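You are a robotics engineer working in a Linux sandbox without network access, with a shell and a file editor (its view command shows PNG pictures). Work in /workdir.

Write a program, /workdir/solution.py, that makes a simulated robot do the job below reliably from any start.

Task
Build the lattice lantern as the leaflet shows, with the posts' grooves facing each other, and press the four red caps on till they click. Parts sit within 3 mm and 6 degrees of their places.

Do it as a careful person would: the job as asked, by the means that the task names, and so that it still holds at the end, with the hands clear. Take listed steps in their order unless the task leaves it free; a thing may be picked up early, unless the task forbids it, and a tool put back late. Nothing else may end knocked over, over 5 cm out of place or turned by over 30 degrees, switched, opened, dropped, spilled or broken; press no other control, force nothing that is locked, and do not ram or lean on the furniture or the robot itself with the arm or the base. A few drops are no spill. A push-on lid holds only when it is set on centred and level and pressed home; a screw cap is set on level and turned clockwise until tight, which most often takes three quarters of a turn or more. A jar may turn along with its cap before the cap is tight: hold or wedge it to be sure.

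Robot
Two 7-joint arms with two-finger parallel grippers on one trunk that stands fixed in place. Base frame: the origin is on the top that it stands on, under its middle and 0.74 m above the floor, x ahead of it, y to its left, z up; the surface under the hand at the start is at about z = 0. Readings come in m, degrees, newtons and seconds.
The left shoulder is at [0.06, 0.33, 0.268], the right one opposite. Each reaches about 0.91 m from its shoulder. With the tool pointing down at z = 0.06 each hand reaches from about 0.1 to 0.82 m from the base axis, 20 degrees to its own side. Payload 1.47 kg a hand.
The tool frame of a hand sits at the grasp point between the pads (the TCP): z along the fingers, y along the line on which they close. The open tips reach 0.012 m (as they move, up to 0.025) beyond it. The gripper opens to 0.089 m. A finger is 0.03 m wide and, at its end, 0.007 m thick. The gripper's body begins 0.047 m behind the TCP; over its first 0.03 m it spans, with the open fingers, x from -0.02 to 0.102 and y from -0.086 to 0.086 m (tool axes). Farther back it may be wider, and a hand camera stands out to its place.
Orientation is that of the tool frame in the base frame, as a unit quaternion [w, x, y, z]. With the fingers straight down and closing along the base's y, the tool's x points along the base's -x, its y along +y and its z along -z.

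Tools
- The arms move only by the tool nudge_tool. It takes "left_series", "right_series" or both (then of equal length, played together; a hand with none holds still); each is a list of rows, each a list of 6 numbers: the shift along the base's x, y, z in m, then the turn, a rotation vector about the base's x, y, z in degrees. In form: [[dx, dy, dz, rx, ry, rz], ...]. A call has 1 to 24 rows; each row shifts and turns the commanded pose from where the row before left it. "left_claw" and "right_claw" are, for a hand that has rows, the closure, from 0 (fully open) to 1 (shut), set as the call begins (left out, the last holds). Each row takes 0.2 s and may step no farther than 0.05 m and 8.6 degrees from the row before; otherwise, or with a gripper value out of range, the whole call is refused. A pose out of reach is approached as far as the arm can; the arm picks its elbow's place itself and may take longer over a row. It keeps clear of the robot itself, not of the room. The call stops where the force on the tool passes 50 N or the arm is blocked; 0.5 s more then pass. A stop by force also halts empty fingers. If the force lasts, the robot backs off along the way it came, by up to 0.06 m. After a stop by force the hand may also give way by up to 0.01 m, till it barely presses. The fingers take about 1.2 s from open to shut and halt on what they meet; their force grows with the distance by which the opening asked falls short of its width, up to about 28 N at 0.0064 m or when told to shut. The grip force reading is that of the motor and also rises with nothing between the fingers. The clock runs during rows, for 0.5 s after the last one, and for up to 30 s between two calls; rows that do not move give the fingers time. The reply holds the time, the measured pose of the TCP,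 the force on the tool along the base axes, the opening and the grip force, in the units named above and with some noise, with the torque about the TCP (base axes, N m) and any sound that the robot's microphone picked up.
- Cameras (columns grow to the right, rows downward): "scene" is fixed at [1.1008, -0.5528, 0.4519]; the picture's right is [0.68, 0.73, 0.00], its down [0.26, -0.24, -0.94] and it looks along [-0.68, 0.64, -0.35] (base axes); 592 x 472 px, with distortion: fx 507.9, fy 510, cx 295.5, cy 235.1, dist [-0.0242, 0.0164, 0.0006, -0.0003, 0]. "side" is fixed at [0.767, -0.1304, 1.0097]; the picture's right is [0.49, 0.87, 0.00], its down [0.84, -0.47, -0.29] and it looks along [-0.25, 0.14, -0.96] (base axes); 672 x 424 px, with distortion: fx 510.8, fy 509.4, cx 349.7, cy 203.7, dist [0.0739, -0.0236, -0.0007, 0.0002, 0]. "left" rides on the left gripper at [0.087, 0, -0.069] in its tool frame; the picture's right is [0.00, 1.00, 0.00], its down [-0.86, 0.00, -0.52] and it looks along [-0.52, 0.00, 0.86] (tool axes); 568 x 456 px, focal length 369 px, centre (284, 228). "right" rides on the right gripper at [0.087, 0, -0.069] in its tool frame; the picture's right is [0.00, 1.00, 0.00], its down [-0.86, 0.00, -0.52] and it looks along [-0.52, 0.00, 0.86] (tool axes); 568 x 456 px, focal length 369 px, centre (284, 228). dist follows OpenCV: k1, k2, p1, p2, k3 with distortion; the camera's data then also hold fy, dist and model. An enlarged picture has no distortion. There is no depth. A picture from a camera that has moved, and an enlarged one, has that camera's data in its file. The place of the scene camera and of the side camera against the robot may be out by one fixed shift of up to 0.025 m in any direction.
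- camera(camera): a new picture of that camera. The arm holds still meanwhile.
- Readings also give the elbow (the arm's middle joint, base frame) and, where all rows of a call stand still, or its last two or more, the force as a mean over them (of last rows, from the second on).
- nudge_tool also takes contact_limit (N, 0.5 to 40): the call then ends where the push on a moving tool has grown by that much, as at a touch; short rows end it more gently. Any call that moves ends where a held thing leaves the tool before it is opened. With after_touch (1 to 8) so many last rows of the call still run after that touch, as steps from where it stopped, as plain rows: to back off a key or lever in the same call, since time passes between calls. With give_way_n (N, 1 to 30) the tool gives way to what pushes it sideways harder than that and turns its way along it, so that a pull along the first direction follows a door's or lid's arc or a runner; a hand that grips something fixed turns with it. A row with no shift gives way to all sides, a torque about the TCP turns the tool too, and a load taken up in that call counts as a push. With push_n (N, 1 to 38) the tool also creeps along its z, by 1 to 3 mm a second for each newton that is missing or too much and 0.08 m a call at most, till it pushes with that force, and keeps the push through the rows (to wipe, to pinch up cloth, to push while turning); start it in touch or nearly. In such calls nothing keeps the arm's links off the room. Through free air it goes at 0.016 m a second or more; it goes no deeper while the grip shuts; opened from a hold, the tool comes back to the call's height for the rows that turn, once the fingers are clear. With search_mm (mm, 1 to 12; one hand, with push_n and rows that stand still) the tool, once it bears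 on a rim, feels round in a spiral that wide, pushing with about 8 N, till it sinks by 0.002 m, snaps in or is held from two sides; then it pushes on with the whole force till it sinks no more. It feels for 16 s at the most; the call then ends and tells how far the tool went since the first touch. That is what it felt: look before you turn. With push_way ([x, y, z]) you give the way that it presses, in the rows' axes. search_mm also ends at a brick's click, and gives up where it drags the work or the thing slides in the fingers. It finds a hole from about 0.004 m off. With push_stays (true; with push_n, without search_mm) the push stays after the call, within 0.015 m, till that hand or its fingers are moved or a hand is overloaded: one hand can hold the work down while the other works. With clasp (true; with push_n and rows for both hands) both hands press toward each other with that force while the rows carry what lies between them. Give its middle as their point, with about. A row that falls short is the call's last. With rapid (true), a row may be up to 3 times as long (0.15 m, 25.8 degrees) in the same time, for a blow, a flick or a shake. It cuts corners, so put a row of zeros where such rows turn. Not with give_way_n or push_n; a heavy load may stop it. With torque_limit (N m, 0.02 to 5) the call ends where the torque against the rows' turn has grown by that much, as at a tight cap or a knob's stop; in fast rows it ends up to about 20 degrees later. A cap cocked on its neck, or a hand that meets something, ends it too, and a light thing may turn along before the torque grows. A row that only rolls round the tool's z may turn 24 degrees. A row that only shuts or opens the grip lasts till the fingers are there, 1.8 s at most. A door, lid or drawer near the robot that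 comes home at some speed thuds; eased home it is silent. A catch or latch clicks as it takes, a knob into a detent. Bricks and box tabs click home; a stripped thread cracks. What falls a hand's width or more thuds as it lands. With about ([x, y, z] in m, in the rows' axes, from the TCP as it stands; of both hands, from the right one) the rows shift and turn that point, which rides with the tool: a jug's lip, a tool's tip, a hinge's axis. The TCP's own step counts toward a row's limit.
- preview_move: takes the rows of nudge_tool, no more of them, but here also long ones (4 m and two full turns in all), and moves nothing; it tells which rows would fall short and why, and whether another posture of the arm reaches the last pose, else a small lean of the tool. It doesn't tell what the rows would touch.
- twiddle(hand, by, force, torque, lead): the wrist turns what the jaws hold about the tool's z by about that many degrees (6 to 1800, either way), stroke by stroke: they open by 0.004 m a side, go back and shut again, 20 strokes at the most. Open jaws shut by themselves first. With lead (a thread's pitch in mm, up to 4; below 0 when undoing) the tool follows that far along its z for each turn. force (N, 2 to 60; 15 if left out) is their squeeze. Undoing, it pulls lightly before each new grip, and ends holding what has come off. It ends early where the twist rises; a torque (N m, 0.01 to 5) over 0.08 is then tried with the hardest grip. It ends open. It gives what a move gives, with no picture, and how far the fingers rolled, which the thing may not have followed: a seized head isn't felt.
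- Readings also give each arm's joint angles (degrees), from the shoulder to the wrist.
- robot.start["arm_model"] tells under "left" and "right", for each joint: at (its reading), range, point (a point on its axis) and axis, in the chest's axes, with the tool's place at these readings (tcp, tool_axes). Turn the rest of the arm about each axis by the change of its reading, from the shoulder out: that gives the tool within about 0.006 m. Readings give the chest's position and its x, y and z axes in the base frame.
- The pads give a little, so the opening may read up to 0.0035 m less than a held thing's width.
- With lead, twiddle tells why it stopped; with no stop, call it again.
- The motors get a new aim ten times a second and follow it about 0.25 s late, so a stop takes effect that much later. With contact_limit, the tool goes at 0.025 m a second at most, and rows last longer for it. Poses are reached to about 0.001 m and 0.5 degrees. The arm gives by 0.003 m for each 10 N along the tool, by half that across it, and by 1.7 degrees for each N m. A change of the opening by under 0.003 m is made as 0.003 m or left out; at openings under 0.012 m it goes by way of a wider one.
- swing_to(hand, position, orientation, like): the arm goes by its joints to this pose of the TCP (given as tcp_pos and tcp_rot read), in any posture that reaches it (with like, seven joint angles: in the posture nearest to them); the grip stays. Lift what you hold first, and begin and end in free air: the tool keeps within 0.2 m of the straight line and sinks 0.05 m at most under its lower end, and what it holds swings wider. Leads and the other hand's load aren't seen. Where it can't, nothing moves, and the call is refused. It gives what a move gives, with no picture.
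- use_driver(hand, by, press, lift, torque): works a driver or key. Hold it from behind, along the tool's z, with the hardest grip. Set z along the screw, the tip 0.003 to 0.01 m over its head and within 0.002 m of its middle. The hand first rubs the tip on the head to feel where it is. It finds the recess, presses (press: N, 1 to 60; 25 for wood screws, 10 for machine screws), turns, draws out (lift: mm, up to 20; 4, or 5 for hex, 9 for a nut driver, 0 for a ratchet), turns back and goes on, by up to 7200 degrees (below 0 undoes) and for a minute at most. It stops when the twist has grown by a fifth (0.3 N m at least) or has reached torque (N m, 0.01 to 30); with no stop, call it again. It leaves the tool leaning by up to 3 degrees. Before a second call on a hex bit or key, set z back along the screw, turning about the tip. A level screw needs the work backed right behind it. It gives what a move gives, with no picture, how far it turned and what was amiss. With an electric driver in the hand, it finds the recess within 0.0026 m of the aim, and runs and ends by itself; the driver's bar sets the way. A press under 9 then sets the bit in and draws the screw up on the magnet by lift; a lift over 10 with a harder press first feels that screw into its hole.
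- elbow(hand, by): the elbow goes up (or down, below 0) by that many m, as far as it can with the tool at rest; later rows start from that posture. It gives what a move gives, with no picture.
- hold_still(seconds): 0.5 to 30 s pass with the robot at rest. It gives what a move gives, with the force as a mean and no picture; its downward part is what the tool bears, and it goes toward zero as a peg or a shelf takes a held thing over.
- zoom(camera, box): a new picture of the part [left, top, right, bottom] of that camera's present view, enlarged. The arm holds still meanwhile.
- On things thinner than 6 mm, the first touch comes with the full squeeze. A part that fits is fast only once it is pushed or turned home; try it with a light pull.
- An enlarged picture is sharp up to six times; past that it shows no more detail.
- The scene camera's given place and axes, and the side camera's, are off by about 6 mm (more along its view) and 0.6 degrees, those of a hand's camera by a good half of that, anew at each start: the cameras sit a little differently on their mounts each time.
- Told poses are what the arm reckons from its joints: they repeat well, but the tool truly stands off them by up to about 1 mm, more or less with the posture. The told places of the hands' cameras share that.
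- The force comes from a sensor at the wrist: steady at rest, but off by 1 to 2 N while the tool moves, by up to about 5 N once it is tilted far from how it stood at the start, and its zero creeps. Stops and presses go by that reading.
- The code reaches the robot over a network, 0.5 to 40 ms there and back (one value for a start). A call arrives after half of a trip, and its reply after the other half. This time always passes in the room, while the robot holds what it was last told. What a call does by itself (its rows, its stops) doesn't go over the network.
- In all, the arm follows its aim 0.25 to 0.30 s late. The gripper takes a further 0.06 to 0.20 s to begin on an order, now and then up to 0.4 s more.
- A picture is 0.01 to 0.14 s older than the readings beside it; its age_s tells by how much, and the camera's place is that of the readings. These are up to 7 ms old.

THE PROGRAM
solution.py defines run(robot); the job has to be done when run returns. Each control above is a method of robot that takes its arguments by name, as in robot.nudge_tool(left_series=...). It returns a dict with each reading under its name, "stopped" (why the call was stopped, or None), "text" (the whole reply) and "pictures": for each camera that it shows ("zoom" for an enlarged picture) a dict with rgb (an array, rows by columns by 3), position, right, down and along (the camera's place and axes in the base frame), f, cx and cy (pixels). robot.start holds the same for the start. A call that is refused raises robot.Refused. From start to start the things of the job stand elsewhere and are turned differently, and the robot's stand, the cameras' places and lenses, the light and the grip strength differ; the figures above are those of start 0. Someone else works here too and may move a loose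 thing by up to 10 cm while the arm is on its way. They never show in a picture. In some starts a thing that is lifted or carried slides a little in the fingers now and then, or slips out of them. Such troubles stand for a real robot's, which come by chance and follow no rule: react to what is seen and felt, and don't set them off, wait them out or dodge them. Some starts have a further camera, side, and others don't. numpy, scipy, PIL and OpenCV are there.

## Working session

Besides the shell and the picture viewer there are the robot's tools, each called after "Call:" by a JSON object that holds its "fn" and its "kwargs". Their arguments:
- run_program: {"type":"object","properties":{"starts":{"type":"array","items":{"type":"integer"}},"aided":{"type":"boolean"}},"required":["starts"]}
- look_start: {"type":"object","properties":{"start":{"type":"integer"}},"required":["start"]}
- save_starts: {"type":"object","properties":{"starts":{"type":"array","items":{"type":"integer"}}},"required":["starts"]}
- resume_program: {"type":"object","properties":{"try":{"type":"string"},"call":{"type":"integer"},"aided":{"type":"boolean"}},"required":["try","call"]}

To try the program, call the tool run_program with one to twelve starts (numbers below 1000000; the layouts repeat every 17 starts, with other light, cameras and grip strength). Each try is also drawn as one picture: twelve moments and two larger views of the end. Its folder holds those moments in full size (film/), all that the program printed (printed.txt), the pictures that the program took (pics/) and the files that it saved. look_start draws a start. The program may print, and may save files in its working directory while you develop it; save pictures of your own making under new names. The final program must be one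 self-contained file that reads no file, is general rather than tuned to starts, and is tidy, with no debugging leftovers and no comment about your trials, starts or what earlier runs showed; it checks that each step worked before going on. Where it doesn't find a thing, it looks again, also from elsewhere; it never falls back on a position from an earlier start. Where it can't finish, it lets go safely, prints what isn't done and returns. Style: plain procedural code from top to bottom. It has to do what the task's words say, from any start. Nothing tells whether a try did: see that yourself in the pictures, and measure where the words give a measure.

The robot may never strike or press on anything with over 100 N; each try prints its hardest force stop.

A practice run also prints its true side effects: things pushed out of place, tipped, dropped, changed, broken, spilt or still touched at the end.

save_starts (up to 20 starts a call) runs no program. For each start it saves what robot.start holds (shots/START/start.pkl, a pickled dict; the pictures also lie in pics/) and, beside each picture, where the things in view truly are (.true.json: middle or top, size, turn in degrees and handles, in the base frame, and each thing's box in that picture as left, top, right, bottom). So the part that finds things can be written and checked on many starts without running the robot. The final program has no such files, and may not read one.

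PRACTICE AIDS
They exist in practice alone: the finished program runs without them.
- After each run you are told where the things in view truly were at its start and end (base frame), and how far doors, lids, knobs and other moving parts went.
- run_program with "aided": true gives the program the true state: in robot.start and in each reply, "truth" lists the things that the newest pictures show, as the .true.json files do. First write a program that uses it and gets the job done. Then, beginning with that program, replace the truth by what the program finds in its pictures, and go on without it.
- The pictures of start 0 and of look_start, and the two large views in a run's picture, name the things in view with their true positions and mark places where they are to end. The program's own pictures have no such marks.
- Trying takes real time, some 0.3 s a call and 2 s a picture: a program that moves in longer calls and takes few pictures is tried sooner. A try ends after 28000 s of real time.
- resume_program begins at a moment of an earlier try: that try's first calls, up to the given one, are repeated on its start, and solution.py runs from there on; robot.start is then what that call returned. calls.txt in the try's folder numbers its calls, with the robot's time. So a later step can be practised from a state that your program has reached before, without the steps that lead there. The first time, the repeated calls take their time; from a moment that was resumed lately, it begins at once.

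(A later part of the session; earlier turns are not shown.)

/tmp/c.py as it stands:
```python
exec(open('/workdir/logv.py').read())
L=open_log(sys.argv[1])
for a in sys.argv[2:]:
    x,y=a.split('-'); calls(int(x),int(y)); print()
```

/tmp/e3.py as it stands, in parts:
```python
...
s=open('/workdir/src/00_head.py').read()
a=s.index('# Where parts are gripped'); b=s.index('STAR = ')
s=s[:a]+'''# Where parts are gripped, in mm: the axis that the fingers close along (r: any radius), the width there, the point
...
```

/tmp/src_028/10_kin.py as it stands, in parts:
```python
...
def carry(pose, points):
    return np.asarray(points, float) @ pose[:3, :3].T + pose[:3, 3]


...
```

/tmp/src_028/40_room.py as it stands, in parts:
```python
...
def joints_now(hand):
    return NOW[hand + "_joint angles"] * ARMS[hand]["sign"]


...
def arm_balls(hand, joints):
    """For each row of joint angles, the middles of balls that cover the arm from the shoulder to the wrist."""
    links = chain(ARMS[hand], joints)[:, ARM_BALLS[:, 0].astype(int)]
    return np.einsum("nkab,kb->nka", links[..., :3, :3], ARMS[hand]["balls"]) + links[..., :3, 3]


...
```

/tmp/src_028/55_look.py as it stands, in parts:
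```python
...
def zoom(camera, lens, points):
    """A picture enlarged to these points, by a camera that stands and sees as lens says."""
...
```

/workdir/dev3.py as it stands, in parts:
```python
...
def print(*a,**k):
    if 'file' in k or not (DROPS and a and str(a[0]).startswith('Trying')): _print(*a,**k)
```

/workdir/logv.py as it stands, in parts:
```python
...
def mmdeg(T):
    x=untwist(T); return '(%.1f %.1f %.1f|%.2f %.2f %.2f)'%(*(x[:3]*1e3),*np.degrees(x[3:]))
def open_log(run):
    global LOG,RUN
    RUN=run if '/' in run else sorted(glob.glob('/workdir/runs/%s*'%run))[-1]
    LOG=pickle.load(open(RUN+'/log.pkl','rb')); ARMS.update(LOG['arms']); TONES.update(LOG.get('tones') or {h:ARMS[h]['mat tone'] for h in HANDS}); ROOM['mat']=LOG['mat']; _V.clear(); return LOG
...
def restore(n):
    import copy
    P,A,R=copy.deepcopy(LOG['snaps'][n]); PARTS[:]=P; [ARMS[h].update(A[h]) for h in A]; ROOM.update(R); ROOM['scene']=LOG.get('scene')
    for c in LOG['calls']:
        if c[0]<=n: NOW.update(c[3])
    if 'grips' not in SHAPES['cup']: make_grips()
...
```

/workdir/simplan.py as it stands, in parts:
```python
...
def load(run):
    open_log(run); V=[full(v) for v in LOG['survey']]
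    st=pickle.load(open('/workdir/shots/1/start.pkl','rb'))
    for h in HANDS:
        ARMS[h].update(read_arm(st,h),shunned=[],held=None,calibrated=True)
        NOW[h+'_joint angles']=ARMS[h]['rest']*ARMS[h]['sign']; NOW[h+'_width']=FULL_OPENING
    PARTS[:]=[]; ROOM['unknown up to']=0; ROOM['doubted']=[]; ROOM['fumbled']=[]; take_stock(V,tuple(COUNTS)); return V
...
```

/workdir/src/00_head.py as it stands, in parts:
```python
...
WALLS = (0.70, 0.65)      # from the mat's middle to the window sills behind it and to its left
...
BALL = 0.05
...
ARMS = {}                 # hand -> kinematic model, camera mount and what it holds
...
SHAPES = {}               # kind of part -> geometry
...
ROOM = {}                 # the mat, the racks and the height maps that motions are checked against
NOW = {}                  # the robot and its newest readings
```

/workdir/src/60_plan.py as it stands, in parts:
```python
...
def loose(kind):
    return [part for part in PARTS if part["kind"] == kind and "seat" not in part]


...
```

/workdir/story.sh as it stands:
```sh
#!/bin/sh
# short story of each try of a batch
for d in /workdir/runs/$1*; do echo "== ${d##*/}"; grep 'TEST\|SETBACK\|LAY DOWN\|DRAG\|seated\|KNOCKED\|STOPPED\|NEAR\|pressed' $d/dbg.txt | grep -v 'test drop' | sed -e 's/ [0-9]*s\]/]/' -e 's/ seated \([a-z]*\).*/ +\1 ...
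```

```bash
cd /workdir && ./story.sh 029 120; grep -E 'DRAG|touched|leg|measured|FETCH|gripped' runs/029_start109/dbg.txt | cut -c1-170 | head -30; python /tmp/c.py 029_start109 672-676 | cut -c1-200
```

```text
== 029_start109
[671] DRAG right (273 -12 27|160 -0 -0) False [ 0 20   0 ] 8.6173 [688] DRAG right (274 3 26|-180 0 0) False [  0 140    0 ] 9.1846 [765] +rail [819] +rail [875] +rail [883] the rail lies otherwise than it seemed [903] LAY DOWN (382 90 18|90 -0 -0) 0.0 [965] +rail 
[671 898s] measured rail (269.3 49.1 -0.4|16.81 5.85 92.71) -> (264.1 47.4 7.9|67.30 75.88 73.20) 
[671 898s] DRAG right (273.8 -12.5 27.5|160.00 -0.35 -0.06) False [ 0.1 20.   0. ] 8.6173
[675 922s] touched [  0.3  -0.7   0.4 -76.8  79.8 201.4]
[676 924s] leg [ -0.3 -25.    0.1  36.   79.5 201.3] [-0.5, -0.6, 0.6]
[688 938s] measured rail (264.2 67.4 7.9|67.30 75.88 73.20) -> (264.5 67.9 6.8|65.22 71.04 75.62) 
[688 938s] DRAG right (274.2 3.6 26.6|-180.00 0.39 0.00) False [  0.6 140.    0. ] 9.1846
[695 982s] touched [  -0.1   -0.3   -1.1  228.4 -344.3   93.8]
[697 989s] leg [   0.5 -145.3   -0.8 -115.1 -228.9  -20.8] [-0.1, -0.3, 0.6]
[708 1004s] measured rail (265.1 207.9 6.8|65.22 71.04 75.62) -> (269.1 205.4 7.0|68.01 67.93 69.48) 
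[708 1004s] FETCH rail right seat 1 cost 0.3522 hold (0.0 -0.0 27.9|180.00 -0.00 -0.00) open 0.0368
[719 1024s] measured rail (374.4 101.1 11.5|1.56 -0.09 7.32) -> (374.9 100.8 13.3|1.22 -1.52 7.04) 
[727 1034s] gripped 0.0128 off [-0.7 -0.6  0.4 -0.   0.1  0.2] [0.1, 0.0, 0.8]
[765 1074s] FETCH rail left seat 3 cost 0.5479 hold (0.0 0.0 27.9|-0.00 -180.00 -0.00) open 0.0368
[773 1090s] measured rail (608.0 61.0 14.1|0.57 -0.91 107.15) -> (608.3 59.1 12.6|-0.56 0.36 106.93) 
[781 1100s] gripped 0.0128 off [-0.5 -0.1  0.5  0.3  0.   0.3] [-0.2, 0.3, -0.4]
[819 1140s] FETCH rail left seat 0 cost 11.2431 hold (0.0 -0.0 27.9|180.00 -0.00 -0.00) open 0.0198
[829 1154s] measured rail (492.6 84.8 12.1|0.40 -0.18 90.05) -> (491.9 84.6 11.7|0.32 -1.60 89.91) 
[837 1164s] gripped 0.0132 off [-0.1 -0.5 -0.1  0.4  0.2  0.3] [-0.3, 0.5, -0.2]
[875 1209s] FETCH rail left seat 2 cost 18.2165 hold (-0.0 10.0 24.0|15.70 119.27 -119.27) open 0.027
[883 1220s] measured rail (269.1 205.4 7.0|68.01 67.93 69.48) -> (269.0 205.4 7.1|69.56 69.12 68.84) 
[883 1220s] FETCH rail right seat None cost 31.4528 hold (0.0 -10.0 24.0|-90.00 0.00 0.00) open 0.027
[893 1232s] measured rail (269.0 205.4 7.1|69.56 69.12 68.84) -> (270.1 205.4 8.0|69.45 68.79 68.88) 
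[901 1243s] gripped 0.02 off [-0.  -0.  -0.6 -0.3 -0.2 -0.1] [-0.5, -0.3, 0.4]
[911 1268s] FETCH rail left seat 2 cost 15.1021 hold (0.0 -10.0 20.6|-90.00 0.00 0.00) open 0.044
[920 1279s] measured rail (382.4 90.2 18.4|90.00 -0.20 -0.20) -> (382.1 90.1 18.2|87.83 -0.06 -0.79) 
[928 1288s] gripped 0.02 off [ 0.3  0.3 -0.5  0.1  0.4  0. ] [-0.1, 0.2, -0.4]
672 nudge r 1 rows sum [0.0, 0.0, 0.0, 0.0, 0.0, 0.0] right_claw=1.0 -> [285.2, 75.0, 105.7] F[-0.5, -0.3, 0.4] M[0.04, -0.07, -0.01] w0.0 
673 swing r like [63, 11, 0, 122, -10, 65, 69] -> [273.5, 17.6, 111.4] F[-0.4, -1.1, 0.6] M[0.19, -0.04, 0.0] w0.0 q[58, 11, 5, 122, -11, 65, 69] 
674 nudge r 17 rows sum [0.3, -27.4, -76.4, 0.0, -0.1, -0.1] contact_limit=4 -> [273.9, -9.1, 35.8] F[-0.2, -0.6, 0.6] M[0.12, -0.02, 0.0] w0.0 
675 nudge r 12 rows sum [-0.1, -3.4, -8.3, 0.0, -0.1, -0.1] contact_limit=2 -> [273.5, -11.8, 27.1] F[-0.6, -0.2, 0.6] M[0.07, -0.07, 0.02] w0.0 
676 nudge r 5 rows sum [0.4, 24.3, 0.4, -0.1, 0.1, 0.2] contact_limit=4 -> [274.1, 12.5, 27.4] F[-0.5, -0.6, 0.6] M[0.11, -0.06, 0.01] w0.0 
```

```bash
cd /workdir && ./story.sh 028 75 | grep -A1 -E 'start(104|107|110|112|115)' | cut -c1-1500; grep -h -B6 -A1 'SETBACK the arm was stopped' runs/028_*/dbg.txt | cut -c1-210
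```

```text
== 028_start104
[123] +cup [174] +candle [227] +post [279] +post [330] +post [381] +post [436] +panel [493] +panel [551] +panel [606] +panel [661] +rail [716] +rail [770] +rail [824] +rail [851] STOPPED nudge_tool stopped in row 2 (right hand): the held thing left [851] the arm was stopped on its way [852] left [888] DRAG left (572 499 27|110 110 29) [0 0 0.] [-58   0   0.] 1.8757 [893] the frame is not felt where it was seen [972] +frame [1035] +cap [1044] p [1104] +cap [1115] p [1169] +cap [1179] p [1198] LAY DOWN (331 171 22|-100 -41 -100) 0.0 [1265] +cap [1276] p [1311] the roof has slid in the fingers [1345] +roof 
--
== 028_start107
[124] +cup [175] +candle [194] STOPPED swing_to stopped (right hand): the held thing left the tool;  [194] the arm was stopped on its way [195] left [273] +post [325] +post [377] +post [436] +post [495] +panel [550] +panel [606] +panel [640] the panel has slid in the fingers [679] +panel [766] +rail [820] +rail [833] the rail has moved [886] +rail [896] the rail lies otherwise than it seemed [950] +rail [1003] +frame [1020] STOPPED nudge_tool stopped in row 6 (right hand): the held thing lef [1021] left [1101] +cap [1112] p [1166] +cap [1176] p [1231] +cap [1242] p [1261] LAY DOWN (330 -128 22|100 -41 100) 0.0 [1327] +cap [1338] p [1393] +roof 
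--
== 028_start110
[123] +cup [148] LAY DOWN (569 -107 31|100 -41 100) 0.0 [209] +candle [264] +post [316] +post [368] +post [419] +post [475] +panel [531] +panel [587] +panel [641] +panel [707] +rail [762] +rail [818] +rail [873] +rail [888] the frame has moved [897] the frame lies otherwise than it seemed [953] +frame [1008] +cap [1018] p [1072] +cap [1082] p [1101] LAY DOWN (350 -148 22|-35 -84 -35) 0.0 [1166] +cap [1177] p [1197] LAY DOWN (350 -148 22|-35 -84 -35) 0.0 [1262] +cap [1273] p [1327] +roof 
== 028_start112
[133] +cup [185] +candle [192] the post lies otherwise than it seemed [245] +post [298] +post [351] +post [407] +post [462] +panel [520] +panel [575] +panel [653] +panel [708] +rail [764] +rail [823] +rail [882] +rail [899] the fingers met something beside the frame [908] the frame lies otherwise than it seemed [964] +frame [1017] +cap [1028] p [1037] the cap lies otherwise than it seemed [1089] +cap [1099] p [1154] +cap [1163] p [1217] +cap [1227] p [1282] +roof 
--
== 028_start115
[87] the cup has moved [96] the cup is not where it was [174] +cup [225] +candle [234] the post lies otherwise than it seemed [265] the post has slid in the fingers [304] +post [357] +post [409] +post [471] +post [542] +panel [598] +panel [653] +panel [708] +panel [772] +rail [829] +rail [890] +rail [945] +rail [1010] +frame [1061] STOPPED nudge_tool stopped in row 3 (left hand): the arm was blocked [1061] the arm was stopped on its way [1072] p [1081] +cap [1133] +cap [1143] p [1162] LAY DOWN (232 -18 22|100 -41 100) 0.0 [1207] the cap has slid in the fingers [1208] LAY DOWN (246 -23 22|-101 -41 -101) 0.0 [1210] STOPPED swing_to stopped (left hand): the arm was blocked (upper arm [1210] the arm was stopped on its way [1211] LAY DOWN (242 -14 22|80 -46 46) 0.008 [1230] the cap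 lies otherwise than it seemed [1286] +cap [1297] p [1309] NEAR LEAFLET -0 [-10  72   3  28 -10  68  34.5] [1310] NEAR LEAFLET -0 [-10  72   3  28 -10  68  34.5] [1312] STOPPED nudge_tool stopped in row 3 (left hand): the arm was blocked [1312] NEAR LEAFLET -0 [-10  76    3  21 -10  71   33.8] [1313] the fingers met something beside the cap [1331] LAY DOWN (429 -123 22|-101 -41 -101) 0.002 [1396] +cap [1407] p [1461] +roof 
[837 1069s] last look 0.3016 0.9539
[840 1074s] gripped 0.042 off [-0.  -0.3 -0.2  0.2  0.  -0.4] [0.1, 0.5, 0.1]
[841 1076s] -- checkpoint
[842 1077s] DELIVER frame seat 0 rise 0.0 q [ 40.  14.   0.  95.  -0.  71. 130.]
[851 1087s] STOPPED nudge_tool stopped in row 2 (right hand): the held thing left the tool; the commanded pose is now the measured one
[851 1087s] SOUND heard thud
[851 1087s] SETBACK the arm was stopped on its way
[851 1087s] -- checkpoint
--
[183 268s] measured post (546.7 -305.1 36.4|-0.25 -0.06 89.32) -> (545.9 -305.0 36.0|-0.12 -0.13 89.82) 
[188 274s] last look 0.4682 0.9521
[191 279s] gripped 0.02 off [-0.2 -0.3 -0.5 -0.2 -0.  -0.2] [-0.4, -0.4, -0.4]
[192 281s] -- checkpoint
[193 282s] DELIVER post seat 0 rise 0.0 q [ 44.  -6.   0. 126.  -0.  61. 134.]
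[194 284s] STOPPED swing_to stopped (right hand): the held thing left the tool; the commanded pose is now the measured one
[194 284s] SETBACK the arm was stopped on its way
[194 284s] -- checkpoint
--
[1041 1367s] seat cap sights [4.  1.4 2.4 3.5 1.4 4.7 5.7] moved [0.8 0.2 0.3] -0.1121 base 
[1045 1372s]   scene (2.4 1.4 -0.0|0.00 0.00 0.00) 0.8243
[1045 1372s] hold cap ('(-1.3 -0.0 2.3|0.01 -4.38 0.25)', 1.69, 0.93) ('(-1.3 -0.0 2.5|0.03 -4.81 0.33)', 1.57, 0.93) (-0.0 0.0 0.1|-0.00 -0.43 0.10) 0.9333 
[1051 1383s] feel [0. 0. 0.] off [ 0.1 -0.   0.5  0.3  0.1  0.2] sunk 6.1538 force [ 0.1  0.1 -0.1] [23. -4. 10.]
[1053 1384s] push 5 short 0.07 force [0.2 0.  0.2]
[1061 1393s] STOPPED nudge_tool stopped in row 3 (left hand): the arm was blocked; the commanded pose is now the measured one
[1061 1393s] SETBACK the arm was stopped on its way
[1061 1393s] -- checkpoint
--
[1207 1647s]   scene (-0.3 -0.5 0.3|0.00 0.00 0.00) 0.7714
[1207 1647s] hold cap ('(-0.9 -0.1 2.0|0.02 -4.76 0.27)', 1.69, 0.82) ('(-1.1 -0.1 2.4|0.04 -5.76 0.19)', 1.56, 0.81) (-0.1 -0.0 0.3|0.00 -0.91 -0.06) 0.8158 
[1207 1647s] SETBACK the cap has slid in the fingers
[1207 1647s] -- checkpoint
[1208 1649s] LAY DOWN (246.3 -23.4 22.2|-101.00 -41.58 -101.00) 0.0
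[1210 1670s] STOPPED swing_to stopped (left hand): the arm was blocked (upper arm on something outside); the commanded pose is now the measured one
[1210 1670s] SETBACK the arm was stopped on its way
[1210 1670s] -- checkpoint
```

```bash
cd /workdir && python /tmp/c.py 028_start115 1054-1066 1204-1214 1298-1316 | cut -c1-230; cat src/65_measure.py | sed -n '1,50p'
```

```text
1054 nudge l 1 rows sum [0.0, 0.0, 0.1, 0.0, 0.0, 0.0] -> [544.0, 84.4, 187.8] F[0.2, -0.2, 1.2] M[0.27, -0.07, 0.05] w20.0 
1055 nudge l 1 rows sum [0.0, 0.0, 0.0, 0.0, 0.0, 0.0] left_claw=0.5 -> [544.0, 84.4, 187.8] F[0.2, -0.4, 1.2] M[0.27, -0.07, 0.05] w44.8 
1056 nudge l 8 rows sum [44.9, 77.6, -7.5, 0.0, 0.0, 0.0] -> [588.6, 162.9, 180.9] F[-0.1, -0.4, 0.9] M[0.22, -0.04, 0.07] w44.8 
1057 nudge l 1 rows sum [0.0, 0.0, 0.0, 0.0, 0.0, 0.0] left_claw=0.0 -> [588.9, 161.9, 180.3] F[-0.2, -0.4, 1.0] M[0.23, -0.04, 0.1] w88.8 
1058 nudge l 2 rows sum [-21.7, 12.5, -0.1, 0.0, 0.0, 0.0] -> [567.2, 174.1, 180.8] F[-0.1, -0.2, 0.9] M[0.23, -0.04, 0.08] w88.8 
1059 nudge l 1 rows sum [0.0, 0.0, 0.0, 0.0, 0.0, 0.0] -> [567.4, 174.2, 180.7] F[0.0, -0.3, 0.9] M[0.23, -0.04, 0.08] w88.8 
1060 zoom l  
1061 nudge l 3 rows sum [43.2, -24.8, -0.3, 0.0, -0.1, -0.0] -> [598.0, 157.8, 182.9] F[-0.2, -0.3, 0.6] M[0.2, -0.01, 0.1] w88.8  arm was blocked; the commanded pose is now the measured one
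1062 nudge l 1 rows sum [0.0, 0.0, 0.0, 0.0, 0.0, 0.0] left_claw=1.0 -> [597.9, 157.8, 182.6] F[-0.1, -0.3, 0.9] M[0.22, -0.03, 0.08] w0.0 
1063 swing l like [-8, 59, 3, 61, 72, 123, -124] -> [597.9, 157.4, 243.2] F[-0.1, -0.2, 1.1] M[0.24, -0.05, 0.09] w0.0 q[-9, 59, 4, 61, 70, 122, -124] 
1064 swing l like [29, 14, 0, 75, 0, 90, -61] -> [532.9, 65.4, 371.1] F[0.2, -0.2, 1.0] M[0.02, 0.04, 0.03] w0.0 q[29, 14, 0, 75, 0, 90, -61] 
1065 swing l like [29, 13, 0, 88, 0, 80, -61] -> [532.8, 65.4, 310.5] F[0.2, -0.2, 1.1] M[0.03, 0.03, 0.03] w0.0 q[29, 13, 0, 88, 0, 80, -61] 
1066 nudge l 13 rows sum [-0.1, -0.5, -64.2, -0.1, -0.1, 0.0] contact_limit=5 -> [532.6, 65.1, 246.9] F[0.2, -0.2, 1.0] M[0.02, 0.04, 0.04] w0.0 

1204 nudge l 5 rows sum [55.6, 18.4, 58.9, 0.1, -0.2, -0.4] contact_limit=6 -> [447.7, -22.2, 249.1] F[0.2, -0.7, 0.7] M[-0.1, 0.2, 0.23] w20.0 
1205 nudge l 1 rows sum [0.0, 0.0, 0.0, 0.0, 0.0, 0.0] -> [447.5, -22.3, 248.8] F[0.2, -0.7, 0.7] M[-0.1, 0.2, 0.23] w20.0 
1206 zoom l  
1207 zoom s  
1208 nudge l 2 rows sum [0.0, 0.0, 0.0, 0.0, 0.0, 0.0] -> [447.5, -22.3, 248.8] F[0.1, -0.6, 0.9] M[-0.11, 0.21, 0.22] w20.0 
1209 swing l like [50, 33, 26, 96, -83, 120, 131] -> [447.9, -21.9, 308.3] F[0.2, -0.4, 0.8] M[-0.11, 0.23, 0.2] w20.0 q[50, 33, 26, 96, -83, 120, 131] 
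1210 swing l like [94, -11, -30, 135, -13, 57, 116] -> [288.8, 6.2, 185.6] F[0.4, 0.0, 1.0] M[-0.06, 0.11, 0.06] w20.0 q[85, -9, -22, 134, -21, 61, 117] mething outside); the commanded pose is now the measured one
1211 nudge l 2 rows sum [0.0, 0.0, 0.0, 0.0, 0.0, 0.0] -> [288.9, 6.1, 185.4] F[0.3, -0.1, 1.0] M[-0.03, 0.1, 0.06] w20.0 
1212 swing l like [67, 0, -11, 130, 4, 62, 30] -> [265.1, 1.5, 144.0] F[0.2, -0.3, 1.1] M[0.01, 0.01, 0.02] w20.0 q[69, 0, -13, 130, 4, 62, 30] 
1213 swing l like [49, 9, 0, 127, 29, 64, -57] -> [251.5, -31.9, 118.8] F[0.2, -0.2, 1.0] M[0.06, -0.06, 0.0] w20.0 q[49, 9, 0, 126, 29, 64, -57] 
1214 nudge l 1 rows sum [0.0, 0.0, 0.0, 0.0, 0.0, 0.0] -> [251.4, -31.7, 118.9] F[0.1, -0.2, 1.0] M[0.06, -0.07, 0.0] w20.0 

1298 nudge r 8 rows sum [-1.1, -3.1, 91.3, -1.0, 0.6, -0.1] -> [383.3, 65.7, 307.9] F[0.3, 1.3, 0.0] M[-0.21, 0.05, 0.0] w0.0 
1299 swing r like [33, -33, -30, 80, -16, 105, 10] -> [361.9, -461.7, 607.4] F[0.3, 0.8, 0.1] M[-0.13, 0.06, -0.04] w0.0 q[32, -32, -30, 80, -15, 105, 10] 
1300 swing l like [7, 48, 0, 70, 20, 45, -48] -> [792.5, 200.4, 127.1] F[0.1, 0.0, 0.9] M[0.05, 0.07, 0.05] w88.8 q[6, 48, 1, 70, 18, 44, -48] 
1301 nudge l 2 rows sum [-17.1, -18.3, -0.0, 0.0, 0.0, 0.0] -> [775.2, 182.8, 128.0] F[0.4, -0.3, 1.1] M[0.1, 0.11, 0.05] w88.8 
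1302 nudge l 1 rows sum [0.0, 0.0, 0.0, 0.0, 0.0, 0.0] -> [775.2, 182.8, 127.6] F[0.3, -0.4, 1.2] M[0.1, 0.1, 0.05] w88.8 
1303 zoom l  
1304 nudge l 3 rows sum [34.4, 35.9, -0.5, -0.1, 0.0, -0.0] -> [809.8, 218.6, 126.9] F[0.3, -0.5, 1.3] M[0.11, 0.11, 0.06] w88.8 
1305 nudge l 1 rows sum [0.0, 0.0, 0.0, 0.0, 0.0, 0.0] -> [809.9, 218.5, 126.6] F[0.2, -0.4, 1.0] M[0.1, 0.08, 0.06] w88.8 
1306 zoom l  
1307 nudge l 3 rows sum [-3.8, -33.3, 6.1, 7.4, 7.9, 2.1] -> [805.9, 185.0, 132.1] F[0.3, -0.2, 1.1] M[0.05, 0.08, 0.04] w88.8 
1308 nudge l 1 rows sum [0.0, 0.0, 0.0, 0.0, 0.0, 0.0] left_claw=0.5 -> [805.9, 185.0, 132.4] F[0.2, -0.3, 1.1] M[0.07, 0.07, 0.04] w44.8 
1309 nudge l 3 rows sum [7.8, -6.5, -43.5, 0.0, -0.1, 0.0] -> [813.7, 178.4, 89.2] F[0.1, -0.2, 1.0] M[0.05, 0.06, 0.04] w44.8 
1310 nudge l 1 rows sum [0.0, 0.0, 0.0, 0.0, 0.0, 0.0] -> [813.7, 178.5, 89.3] F[0.2, -0.3, 1.1] M[0.07, 0.06, 0.04] w44.8 
1311 zoom l  
1312 nudge l 9 rows sum [6.9, -6.0, -40.4, -0.1, 0.1, -0.1] contact_limit=5 -> [816.4, 175.9, 96.6] F[0.0, -0.3, 2.4] M[0.08, 0.07, 0.03] w44.8 mething outside); the commanded pose is now the measured one
1313 nudge l 4 rows sum [-10.3, 9.3, 36.1, 0.0, 0.8, 0.0] -> [805.9, 185.1, 132.2] F[0.1, -0.4, 1.0] M[0.08, 0.05, 0.05] w44.8 
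1314 nudge l 1 rows sum [0.0, 0.0, 0.0, 0.0, 0.0, 0.0] left_claw=0.0 -> [805.8, 185.0, 132.7] F[0.3, -0.3, 1.0] M[0.06, 0.08, 0.04] w88.8 
1315 swing l like [7, 45, 0, 78, 26, 36, -53] -> [786.4, 202.9, 123.0] F[0.0, -0.3, 1.1] M[0.09, 0.08, 0.08] w88.8 q[6, 44, 2, 78, 24, 36, -52] 
1316 nudge l 2 rows sum [-16.5, -18.8, -0.1, 0.0, 0.0, 0.0] -> [768.9, 183.5, 122.5] F[0.3, -0.4, 1.1] M[0.12, 0.12, 0.07] w88.8 

# ---------------------------------------------------------------- measuring from close by

def look_twice(hand, points):
    """Two pictures, enlarged to these points, from a little to either side of where the hand is."""
    middle, views = tool(hand), []
    level = np.eye(3)[int(abs(middle[2, 1]) < 0.9)]
    for side in (1, -1):
        poses = (middle @ shift(*level * side * reach) for reach in (0.025, 0.012))
        glide(hand, next((pose for pose in poses if can_slide(hand, pose)), middle))
        views.append(snap(hand, points))
    return views


def around(kind, pose, margin):
    """The corners of a box round the part."""
    corners = SHAPES[kind]["corners"]
    return carry(pose, box_corners(np.array([[corners.min(axis=0) - margin, corners.max(axis=0) + margin]]))[0])


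def like(kind, pose, old):
    """The pose, turned in one of the ways that leave the part as it is, so that it comes nearest to an old one."""
    flips = [np.eye(4)] + [shift(z=2 * SHAPES[kind]["middle"][2]) @ turn("x", 180)] * (kind in ("rail", "panel"))
    yaws = range(0, 360, 1 if kind in ROUND else STEPS[kind]["same"])
    return max((pose @ flip @ turn("z", yaw) for flip in flips for yaw in yaws), key=lambda p: np.vdot(p[:3, :3], old[:3, :3]))


def apart(kind, a, b):
    """The distance between the middles of a part at two poses, and the angle between them."""
    middle = shift(*SHAPES[kind]["middle"])
    return gap(a @ middle, like(kind, b, a) @ middle)


def home_of(kind, seat, pose):
    """The pose, in the base's frame, in which a part that is turned about like this fills a seat."""
    return inv(loose("base")[0]["pose"]) @ like(kind, free_seats(kind)[seat][0], pose)


def measure_part(hand, part):
    """Measures the part in front of the hand."""
    kind, pose = part["kind"], part["pose"]
    views = look_twice(hand, around(kind, pose, 0.014))
    near = shift(*carry(pose, SHAPES[kind]["middle"])) @ turn("z", heading(ROOM["mat"]))
    poses = find(views, kind, 1, standing(part), near, (0.01, 0.01), [(pose, 0)], [(near, (0.02, 0.02, 0.008))])
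    dbg("measured", kind, mmdeg(pose), "->", *map(mmdeg, poses), versus(kind, poses))  #DBG
    if not poses:
        ROOM["doubted"].append((kind, pose))
        raise Lost(f"the {kind} is not where it was")
    part["pose"] = like(kind, poses[0], pose)
```

View /workdir/runs/028_start115/film.png

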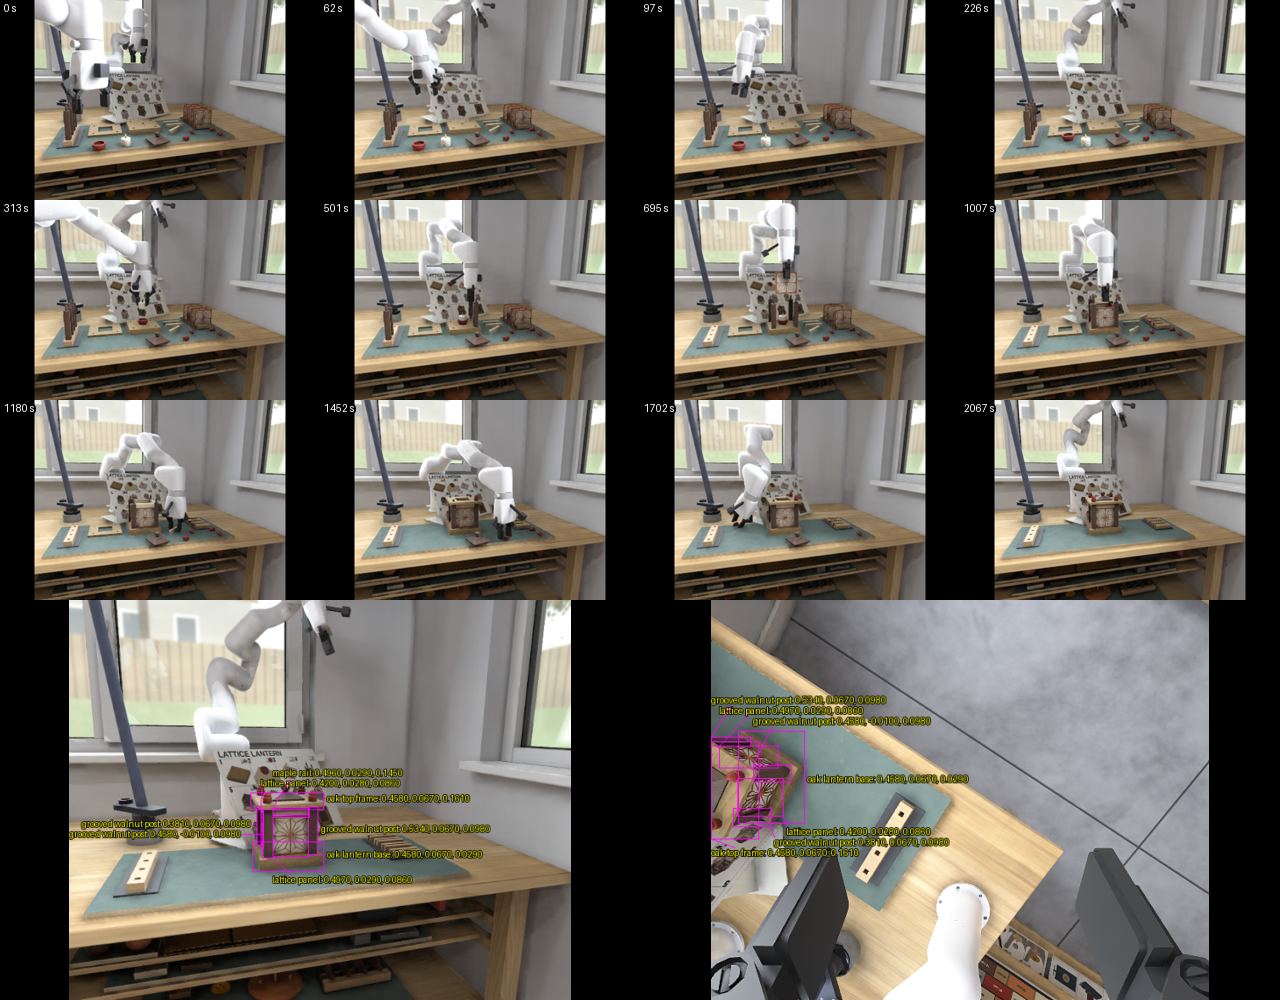

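```bash
cd /workdir && grep -h -c 'arm was blocked' runs/0[12][0-9]*/dbg.txt | paste -sd' '; grep 'arm was blocked' runs/0[012][0-9]*/dbg.txt | cut -c1-190 | tail -22; cat > /tmp/t19.py <<'E'
exec(open('/workdir/logv.py').read())
L=open_log('028_start115')
for n in (1060,1061,1209,1210,1310,1312):
    k=max(s for s in L['snaps'] if s<=n); restore(k)
    for c in L['calls']:
        if c[0]<=n: NOW.update(c[3])
    r=[c for c in L['calls'] if c[0]==n][0][3]
    lf=loose('leaflet')[0]; q=joints_now('left'); B=arm_balls('left',q)[0]
    d=norm(carry(lf['pose'],SHAPES['leaflet']['skin'])[:,None]-B[None],axis=2).min(0)-BALL
    loc=carry(inv(ROOM['mat']),B)
    print(n,q.round(),'leaflet',(d[:9]*1e3).round(),'wall',((WALLS[0]+loc[:,0]).min()*1e3-50).round(),((WALLS[1]-loc[:,1]).min()*1e3-50).round(),r.get('left_elbow'),(r.get('stopped') or '')[:110])
print(mmdeg(lf['pose']),carry(lf['pose'],SHAPES['leaflet']['corners']),mmdeg(ROOM['mat']),ARMS['left']['point'],ARMS['left']['sign'],ARMS['left']['range'])
E
python /tmp/t19.py
```

```text
0 0 0 0 0 0 0 0 0 0 0 0 0 0 0 0 0 1 0 0 0 0 0 0 0 0 0 0 0 0 0 0 0 0 0 0 0 0 0 0 0 0 0 0 0 0 0 0 0 0 0 0 0 0 0 0 0 0 0 0 3 0 0 0
runs/020_start47/dbg.txt:[944 1240s] STOPPED nudge_tool stopped in row 2 (left hand): the arm was blocked (upper arm on something outside); the commanded pose is now the measured one
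runs/028_start115/dbg.txt:[1061 1393s] STOPPED nudge_tool stopped in row 3 (left hand): the arm was blocked; the commanded pose is now the measured one
runs/028_start115/dbg.txt:[1210 1670s] STOPPED swing_to stopped (left hand): the arm was blocked (upper arm on something outside); the commanded pose is now the measured one
runs/028_start115/dbg.txt:[1312 1845s] STOPPED nudge_tool stopped in row 3 (left hand): the arm was blocked (upper arm on something outside); the commanded pose is now the measured one
1060 [  9.  60.  -0.  70. -67. 122. 135.] leaflet [105.  60.  31.  48.  42.  55.  61.  85.  96.] wall 188.0 208.0 None 
1061 [  8.  66.  -3.  58. -69. 122. 128.] leaflet [105.  56.  18.  37.  20.  34.  41.  74.  93.] wall 188.0 201.0 [0.3471, 0.3691, 0.338] stopped in row 3 (left hand): the arm was blocked; the commanded pose is now the measured one
1209 [ -50.   33.  -26.   96.   83.  120. -131.] leaflet [160. 136. 122. 103. 125. 147. 146. 179. 144.] wall 138.0 695.0 [0.168, 0.163, 0.49] 
1210 [ -85.   -9.   22.  134.   21.   61. -117.] leaflet [181. 188. 202. 164. 209. 249. 259. 299. 240.] wall 100.0 636.0 [0.0801, 0.3301, 0.5649] stopped (left hand): the arm was blocked (upper arm on something outside); the commanded pose is now the measu
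1310 [-10.  73.   3.  28. -10.  68.  34.] leaflet [123.  66.   7.  19.  -4.  30.  62.  68. 127.] wall 175.0 274.0 [0.3513, 0.28, 0.3051] 
1312 [-10.  76.   3.  21. -10.  71.  34.] leaflet [123.  65.   2.  15. -13.  25.  55.  62. 121.] wall 175.0 275.0 [0.3531, 0.2799, 0.2881] stopped in row 3 (left hand): the arm was blocked (upper arm on something outside); the commanded pose is now 
(373.6 242.6 0.4|-1.25 1.44 -16.03) [[ 0.43  0.44 -0.  ]
 [ 0.43  0.45 -0.  ]
 [ 0.31  0.04  0.01]
 [ 0.31  0.04  0.01]
 [ 0.29  0.49  0.27]
 [ 0.29  0.49  0.27]
 [ 0.18  0.09  0.28]
 [ 0.18  0.09  0.29]] (486.1 38.4 0.0|0.00 0.00 -45.25) [[ 0.06  0.33  0.27]
 [ 0.06  0.33  0.27]
 [ 0.06  0.33  0.56]
 [ 0.11  0.33  0.56]
 [ 0.03  0.33  0.9 ]
 [ 0.03  0.33  0.9 ]
 [-0.04  0.33  1.  ]] [-1.  1. -1.  1. -1.  1. -1.] [[-175.  175.]
 [-116.  118.]
 [-175.  175.]
 [  -3.  181.]
 [-175.  175.]
 [ -95.  178.]
 [-175.  175.]]
```

```bash
cd /workdir && cat > solution.py <<'E'
import cv2, numpy as np
def run(robot):
    print(robot.start["text"][:900])
    def shot(name, r, key):
        cv2.imwrite(name + ".png", r["pictures"][key]["rgb"][..., ::-1])
        print(name, {k: np.round(v, 4).tolist() for k, v in r["pictures"][key].items() if k in ("position", "right", "down", "along", "f", "cx", "cy")})
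    shot("s0", robot.camera(camera="scene"), "scene")
    shot("s1", robot.zoom(camera="scene", box=[60, 0, 310, 200]), "zoom")
    # right hand camera towards the left shoulder
    from scipy.spatial.transform import Rotation as R
    mount = np.array([[0, -0.8559, -0.5171], [1, 0, 0], [0, -0.5171, 0.8559]])
    for n, eye in enumerate([(0.40, -0.22, 0.55), (0.22, -0.12, 0.62)]):
        eye = np.array(eye); z = np.array([0.03, 0.33, 0.42]) - eye; z /= np.linalg.norm(z)
        x = np.cross(z, [0, 0, 1]); x /= np.linalg.norm(x); y = np.cross(z, x)
        T = np.c_[x, y, z] @ mount.T; p = eye - T @ [0.087, 0, -0.069]; q = R.from_matrix(T).as_quat()
        try:
            r = robot.swing_to(hand="right", position=p.tolist(), orientation=[q[3], *q[:3]]); print(r["stopped"])
            shot("r%d" % n, robot.camera(camera="right"), "right")
        except robot.Refused as e:
            print("refused", e)
E
```

```text
(no output)
```

Call:
{"fn": "resume_program", "kwargs": {"try": "028_start115", "call": 1210}}

```text
start 115: the program ran to its end; ended at 1670 s after 4 calls; force stops 0; side effects: lantern cap4 is still touched; picture: runs/030_start115/film.png
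truly, at the start (base frame, m): oak lantern base middle [0.456, 0.067, 0.029], turned 45.0 degrees; red candle cup middle [0.443, -0.214, 0.024], turned 142.0 degrees; battery candle middle [0.509, -0.134, 0.037], turned -78.0 degrees; grooved walnut post middle [0.312, -0.248, 0.096], turned 45.0 degrees; lattice panel middle [0.719, 0.235, 0.064], turned 45.0 degrees; maple rail middle [0.549, 0.404, 0.01], turned 88.0 degrees; grooved walnut post middle [0.274, -0.21, 0.096], turned 45.0 degrees; lattice panel middle [0.685, 0.269, 0.064], turned 45.0 degrees; maple rail middle [0.552, 0.204, 0.022], turned 45.0 degrees; grooved walnut post middle [0.235, -0.172, 0.096], turned 45.0 degrees; lattice panel middle [0.651, 0.303, 0.064], turned 45.0 degrees; maple rail middle [0.586, 0.17, 0.022], turned 45.0 degrees; grooved walnut post middle [0.197, -0.134, 0.096], turned 45.0 degrees; lattice panel middle [0.617, 0.337, 0.064], turned 45.0 degrees; maple rail middle [0.615, 0.11, 0.022], turned 84.0 degrees; oak top frame middle [0.316, -0.052, 0.017], turned 45.0 degrees
truly, at the end (base frame, m): oak lantern base middle [0.457, 0.067, 0.029], turned 45.0 degrees; red candle cup middle [0.458, 0.067, 0.05], turned 141.0 degrees; battery candle middle [0.458, 0.067, 0.076], turned -137.0 degrees; grooved walnut post middle [0.458, -0.01, 0.098], turned 45.0 degrees; lattice panel middle [0.42, 0.028, 0.086], turned 135.0 degrees; maple rail middle [0.496, 0.105, 0.145], turned -45.0 degrees; grooved walnut post middle [0.381, 0.067, 0.098], turned -45.0 degrees; lattice panel middle [0.496, 0.029, 0.086], turned -135.0 degrees; maple rail middle [0.419, 0.105, 0.145], turned 45.0 degrees; grooved walnut post middle [0.534, 0.067, 0.098], turned 135.0 degrees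; lattice panel middle [0.419, 0.105, 0.086], turned 45.0 degrees; maple rail middle [0.496, 0.029, 0.145], turned -135.0 degrees; grooved walnut post middle [0.457, 0.143, 0.098], turned -135.0 degrees; lattice panel middle [0.496, 0.105, 0.086], turned 135.0 degrees; maple rail middle [0.42, 0.028, 0.145], turned 135.0 degrees; oak top frame middle [0.458, 0.067, 0.161], turned -45.0 degrees
time_s: 1670.1
left_tcp_pos: [0.2888, 0.0061, 0.1857]
left_tcp_rot: [-0.045, 0.924, 0.357, 0.127]
left_contact_force: [0.4, 0.0, 1.0]
left_moment: [-0.06, 0.11, 0.06]
left_width: 0.02
left_grip_force: 27.9
left_joint angles: [85.2, -9.2, -22.1, 133.5, -21.3, 60.6, 117.3]
left_elbow: [0.0801, 0.33, 0.5649]
right_tcp_pos: [0.3614, -0.4635, 0.6065]
right_tcp_rot: [-0.042, 0.973, -0.117, 0.194]
right_contact_force: [-0.4, 0.5, 0.0]
right_moment: [-0.08, -0.06, -0.03]
right_width: 0.0888
right_grip_force: 0.0
right_joint angles: [30.2, -32.3, -29.4, 80.2, -14.3, 104.5, 8.8]
right_elbow: [-0.029, -0.4111, 0.54]
the left upper arm leant on something, up to 46 N
chest position: [-0.0001, -0.0, 0.268]
chest axes: [[1.0, 0.0, -0.0003], [0.0, 1.0, 0.0004], [0.0003, -0.0004, 1.0]]
hardest press of base, trunk or arm so far: 46 N
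stops so far: 2
stopped (left hand): the arm was blocked (upper arm on 
s0 {'position': [0.9724, -0.6934, 0.3194], 'right': [0.8796, 0.4756, 0.0], 'down': [0.086, -0.159, -0.9835], 'along': [-0.4678, 0.8652, -0.1808], 'f': 440.1, 'cx': 295.5, 'cy': 235.1}
s1 {'position': [0.9724, -0.6934, 0.3194], 'right': [0.8796, 0.4756, 0.0], 'down': [0.086, -0.159, -0.9835], 'along': [-0.4678, 0.8652, -0.1808], 'f': 1033.3, 'cx': 557.6, 'cy': 556.7}
refused it found no way there; nothing moved
refused it found no way there; nothing moved
```

```bash
cd /workdir; ls runs/030_start115 runs/030_start115/* | head -40; python - <<'E'
import cv2,glob,numpy as np
f=sorted(glob.glob('/workdir/runs/030_start115/**/s[01].png',recursive=True)); print(f)
ims=[cv2.resize(cv2.imread(x),(740,590),interpolation=cv2.INTER_CUBIC) for x in f]
cv2.imwrite('/workdir/v/a.png',np.hstack(ims))
E
```

```text
runs/030_start115/calls.txt
runs/030_start115/film.png
runs/030_start115/printed.txt
runs/030_start115/s0.png
runs/030_start115/s1.png
runs/030_start115/solution.py

runs/030_start115:
calls.txt
film
film.png
pics
printed.txt
s0.png
s1.png
solution.py

runs/030_start115/film:
00_0s.png
01_36s.png
02_97s.png
03_181s.png
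04_280s.png
05_401s.png
06_625s.png
07_859s.png
08_1062s.png
09_1243s.png
10_1535s.png
11_1670s.png

runs/030_start115/pics:
1270_scene.json
1270_scene.png
1271_zoom.json
1271_zoom.png
['/workdir/runs/030_start115/s0.png', '/workdir/runs/030_start115/s1.png']
```

View /workdir/v/a.png

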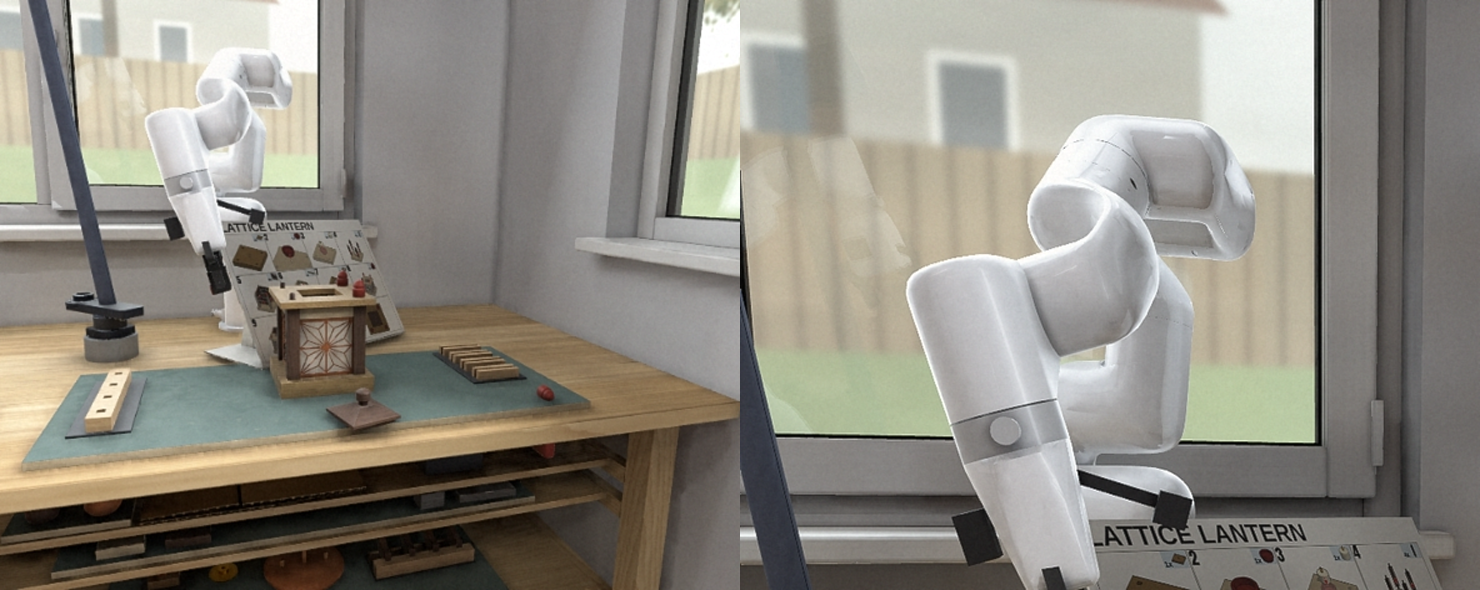

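```bash
cd /workdir && cat > /tmp/t20.py <<'E'
exec(open('/workdir/logv.py').read())
import json
L=open_log('028_start115'); n=1210
restore(max(s for s in L['snaps'] if s<=n))
for c in L['calls']:
    if c[0]<=n: NOW.update(c[3])
im=cv2.imread('/workdir/runs/030_start115/s1.png'); s=2; im=cv2.resize(im,None,fx=s,fy=s,interpolation=cv2.INTER_CUBIC)
P=L['scene']['pose']; f,cx,cy=1033.3,557.6,556.7
def pr(X):
    c=carry(inv(P),X); return (np.c_[cx+f*c[:,0]/c[:,2],cy+f*c[:,1]/c[:,2]]*s).astype(int),c[:,2]
B=arm_balls('left',joints_now('left'))[0]; uv,z=pr(B)
for i,(p,d) in enumerate(zip(uv,z)):
    cv2.circle(im,tuple(map(int,p)),int(f*BALL/d*s),(0,0,255) if i<8 else (255,100,0),1); cv2.putText(im,str(i),tuple(map(int,p)),0,.6,(0,0,200),2)
for p in pr(carry(loose('leaflet')[0]['pose'],SHAPES['leaflet']['corners']))[0]: cv2.circle(im,tuple(map(int,p)),4,(0,200,0),-1)
cv2.imwrite('/workdir/v/a.png',im); print(B.round(3))
for c in L['calls']:
    t=c[3].get('text','')
    if 'leant' in t: print(c[0],[l for l in t.split('\n') if 'leant' in l or 'hardest' in l])
print([k for k in c[3]])
E
python /tmp/t20.py; cat > /tmp/t21.py <<'E'
import pickle,glob
for r in sorted(glob.glob('/workdir/runs/02[0-9]*/log.pkl')):
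    L=pickle.load(open(r,'rb')); out=[]
    for c in L['calls']:
        t=c[3].get('text','')
        out+=[(c[0],l,c[3].get('left_joint angles' if 'left' in l else 'right_joint angles')) for l in t.split('\n') if 'leant' in l]
    h=[l for c in L['calls'] for l in c[3].get('text','').split('\n') if 'hardest' in l]
    if out or (h and ' 0 N' not in h[-1]): print(r[14:-8],h[-1:],out[:4])
E
python /tmp/t21.py
```

```text
[[ 0.    0.33  0.27]
 [ 0.    0.34  0.33]
 [ 0.02  0.35  0.4 ]
 [ 0.06  0.35  0.39]
 [ 0.06  0.36  0.46]
 [ 0.07  0.35  0.52]
 [ 0.12  0.35  0.56]
 [ 0.04  0.31  0.57]
 [ 0.14  0.29  0.56]
 [ 0.07  0.25  0.56]
 [ 0.14  0.21  0.55]
 [ 0.17  0.15  0.52]
 [ 0.19  0.09  0.48]
 [ 0.27  0.05  0.45]
 [ 0.17  0.03  0.42]
 [ 0.23  0.01  0.41]
 [ 0.24 -0.03  0.4 ]]
1056 ['the left upper arm leant on something, up to 11 N']
1061 ['the left upper arm leant on something, up to 47 N', 'hardest press of base, trunk or arm so far: 42 N']
1210 ['the left upper arm leant on something, up to 46 N', 'hardest press of base, trunk or arm so far: 46 N']
1211 ['the left upper arm leant on something, up to 39 N', 'hardest press of base, trunk or arm so far: 46 N']
1212 ['the left upper arm leant on something, up to 35 N', 'hardest press of base, trunk or arm so far: 46 N']
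1312 ['the left upper arm leant on something, up to 40 N', 'hardest press of base, trunk or arm so far: 55 N']
1313 ['the left upper arm leant on something, up to 32 N', 'hardest press of base, trunk or arm so far: 55 N']
['stopped', 'text', 'time_s', 'left_tcp_pos', 'left_tcp_rot', 'left_contact_force', 'left_moment', 'left_width', 'left_grip_force', 'left_joint angles', 'left_elbow', 'right_tcp_pos', 'right_tcp_rot', 'right_contact_force', 'right_moment', 'right_width', 'right_grip_force', 'right_joint angles', 'right_elbow', 'chest position', 'chest axes', 'hardest press of base, trunk or arm so far', 'stops so far']
020_start47 ['hardest press of base, trunk or arm so far: 55 N'] [(944, 'the left upper arm leant on something, up to 56 N', [27.3, 73.9, -71.3, 32.3, 64.3, 91.5, -148.2]), (945, 'the left upper arm leant on something, up to 20 N', [25.1, 64.1, -33.4, 41.1, 30.0, 82.7, -72.2])]
020_start49 ['stops so far: 1, the hardest at 51 N'] []
026_start72 ['stops so far: 1, the hardest at 50 N'] []
028_start115 ['hardest press of base, trunk or arm so far: 55 N'] [(1056, 'the left upper arm leant on something, up to 11 N', [-9.3, 64.1, 3.6, 62.3, 67.4, 121.0, -130.2]), (1061, 'the left upper arm leant on something, up to 47 N', [-8.2, 66.2, 2.8, 58.1, 69.2, 121.7, -128.3]), (1210, 'the left upper arm leant on something, up to 46 N', [85.2, -9.2, -22.1, 133.5, -21.3, 60.6, 117.3]), (1211, 'the left upper arm leant on something, up to 39 N', [85.2, -9.1, -22.0, 133.5, -21.4, 60.6, 117.3])]
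028_start118 ['hardest press of base, trunk or arm so far: 39 N'] [(1249, 'the left upper arm leant on something, up to 38 N', [-7.7, 57.8, -28.0, 76.8, 77.5, 135.6, -144.0]), (1250, 'the left upper arm leant on something, up to 39 N', [-7.8, 57.9, -27.9, 76.7, 77.5, 135.7, -144.0]), (1251, 'the left upper arm leant on something, up to 39 N', [-7.3, 55.1, -29.0, 82.4, 73.7, 136.0, -148.3]), (1252, 'the left upper arm leant on something, up to 10 N', [-7.3, 55.1, -29.0, 82.3, 73.6, 136.0, -148.3])]
```

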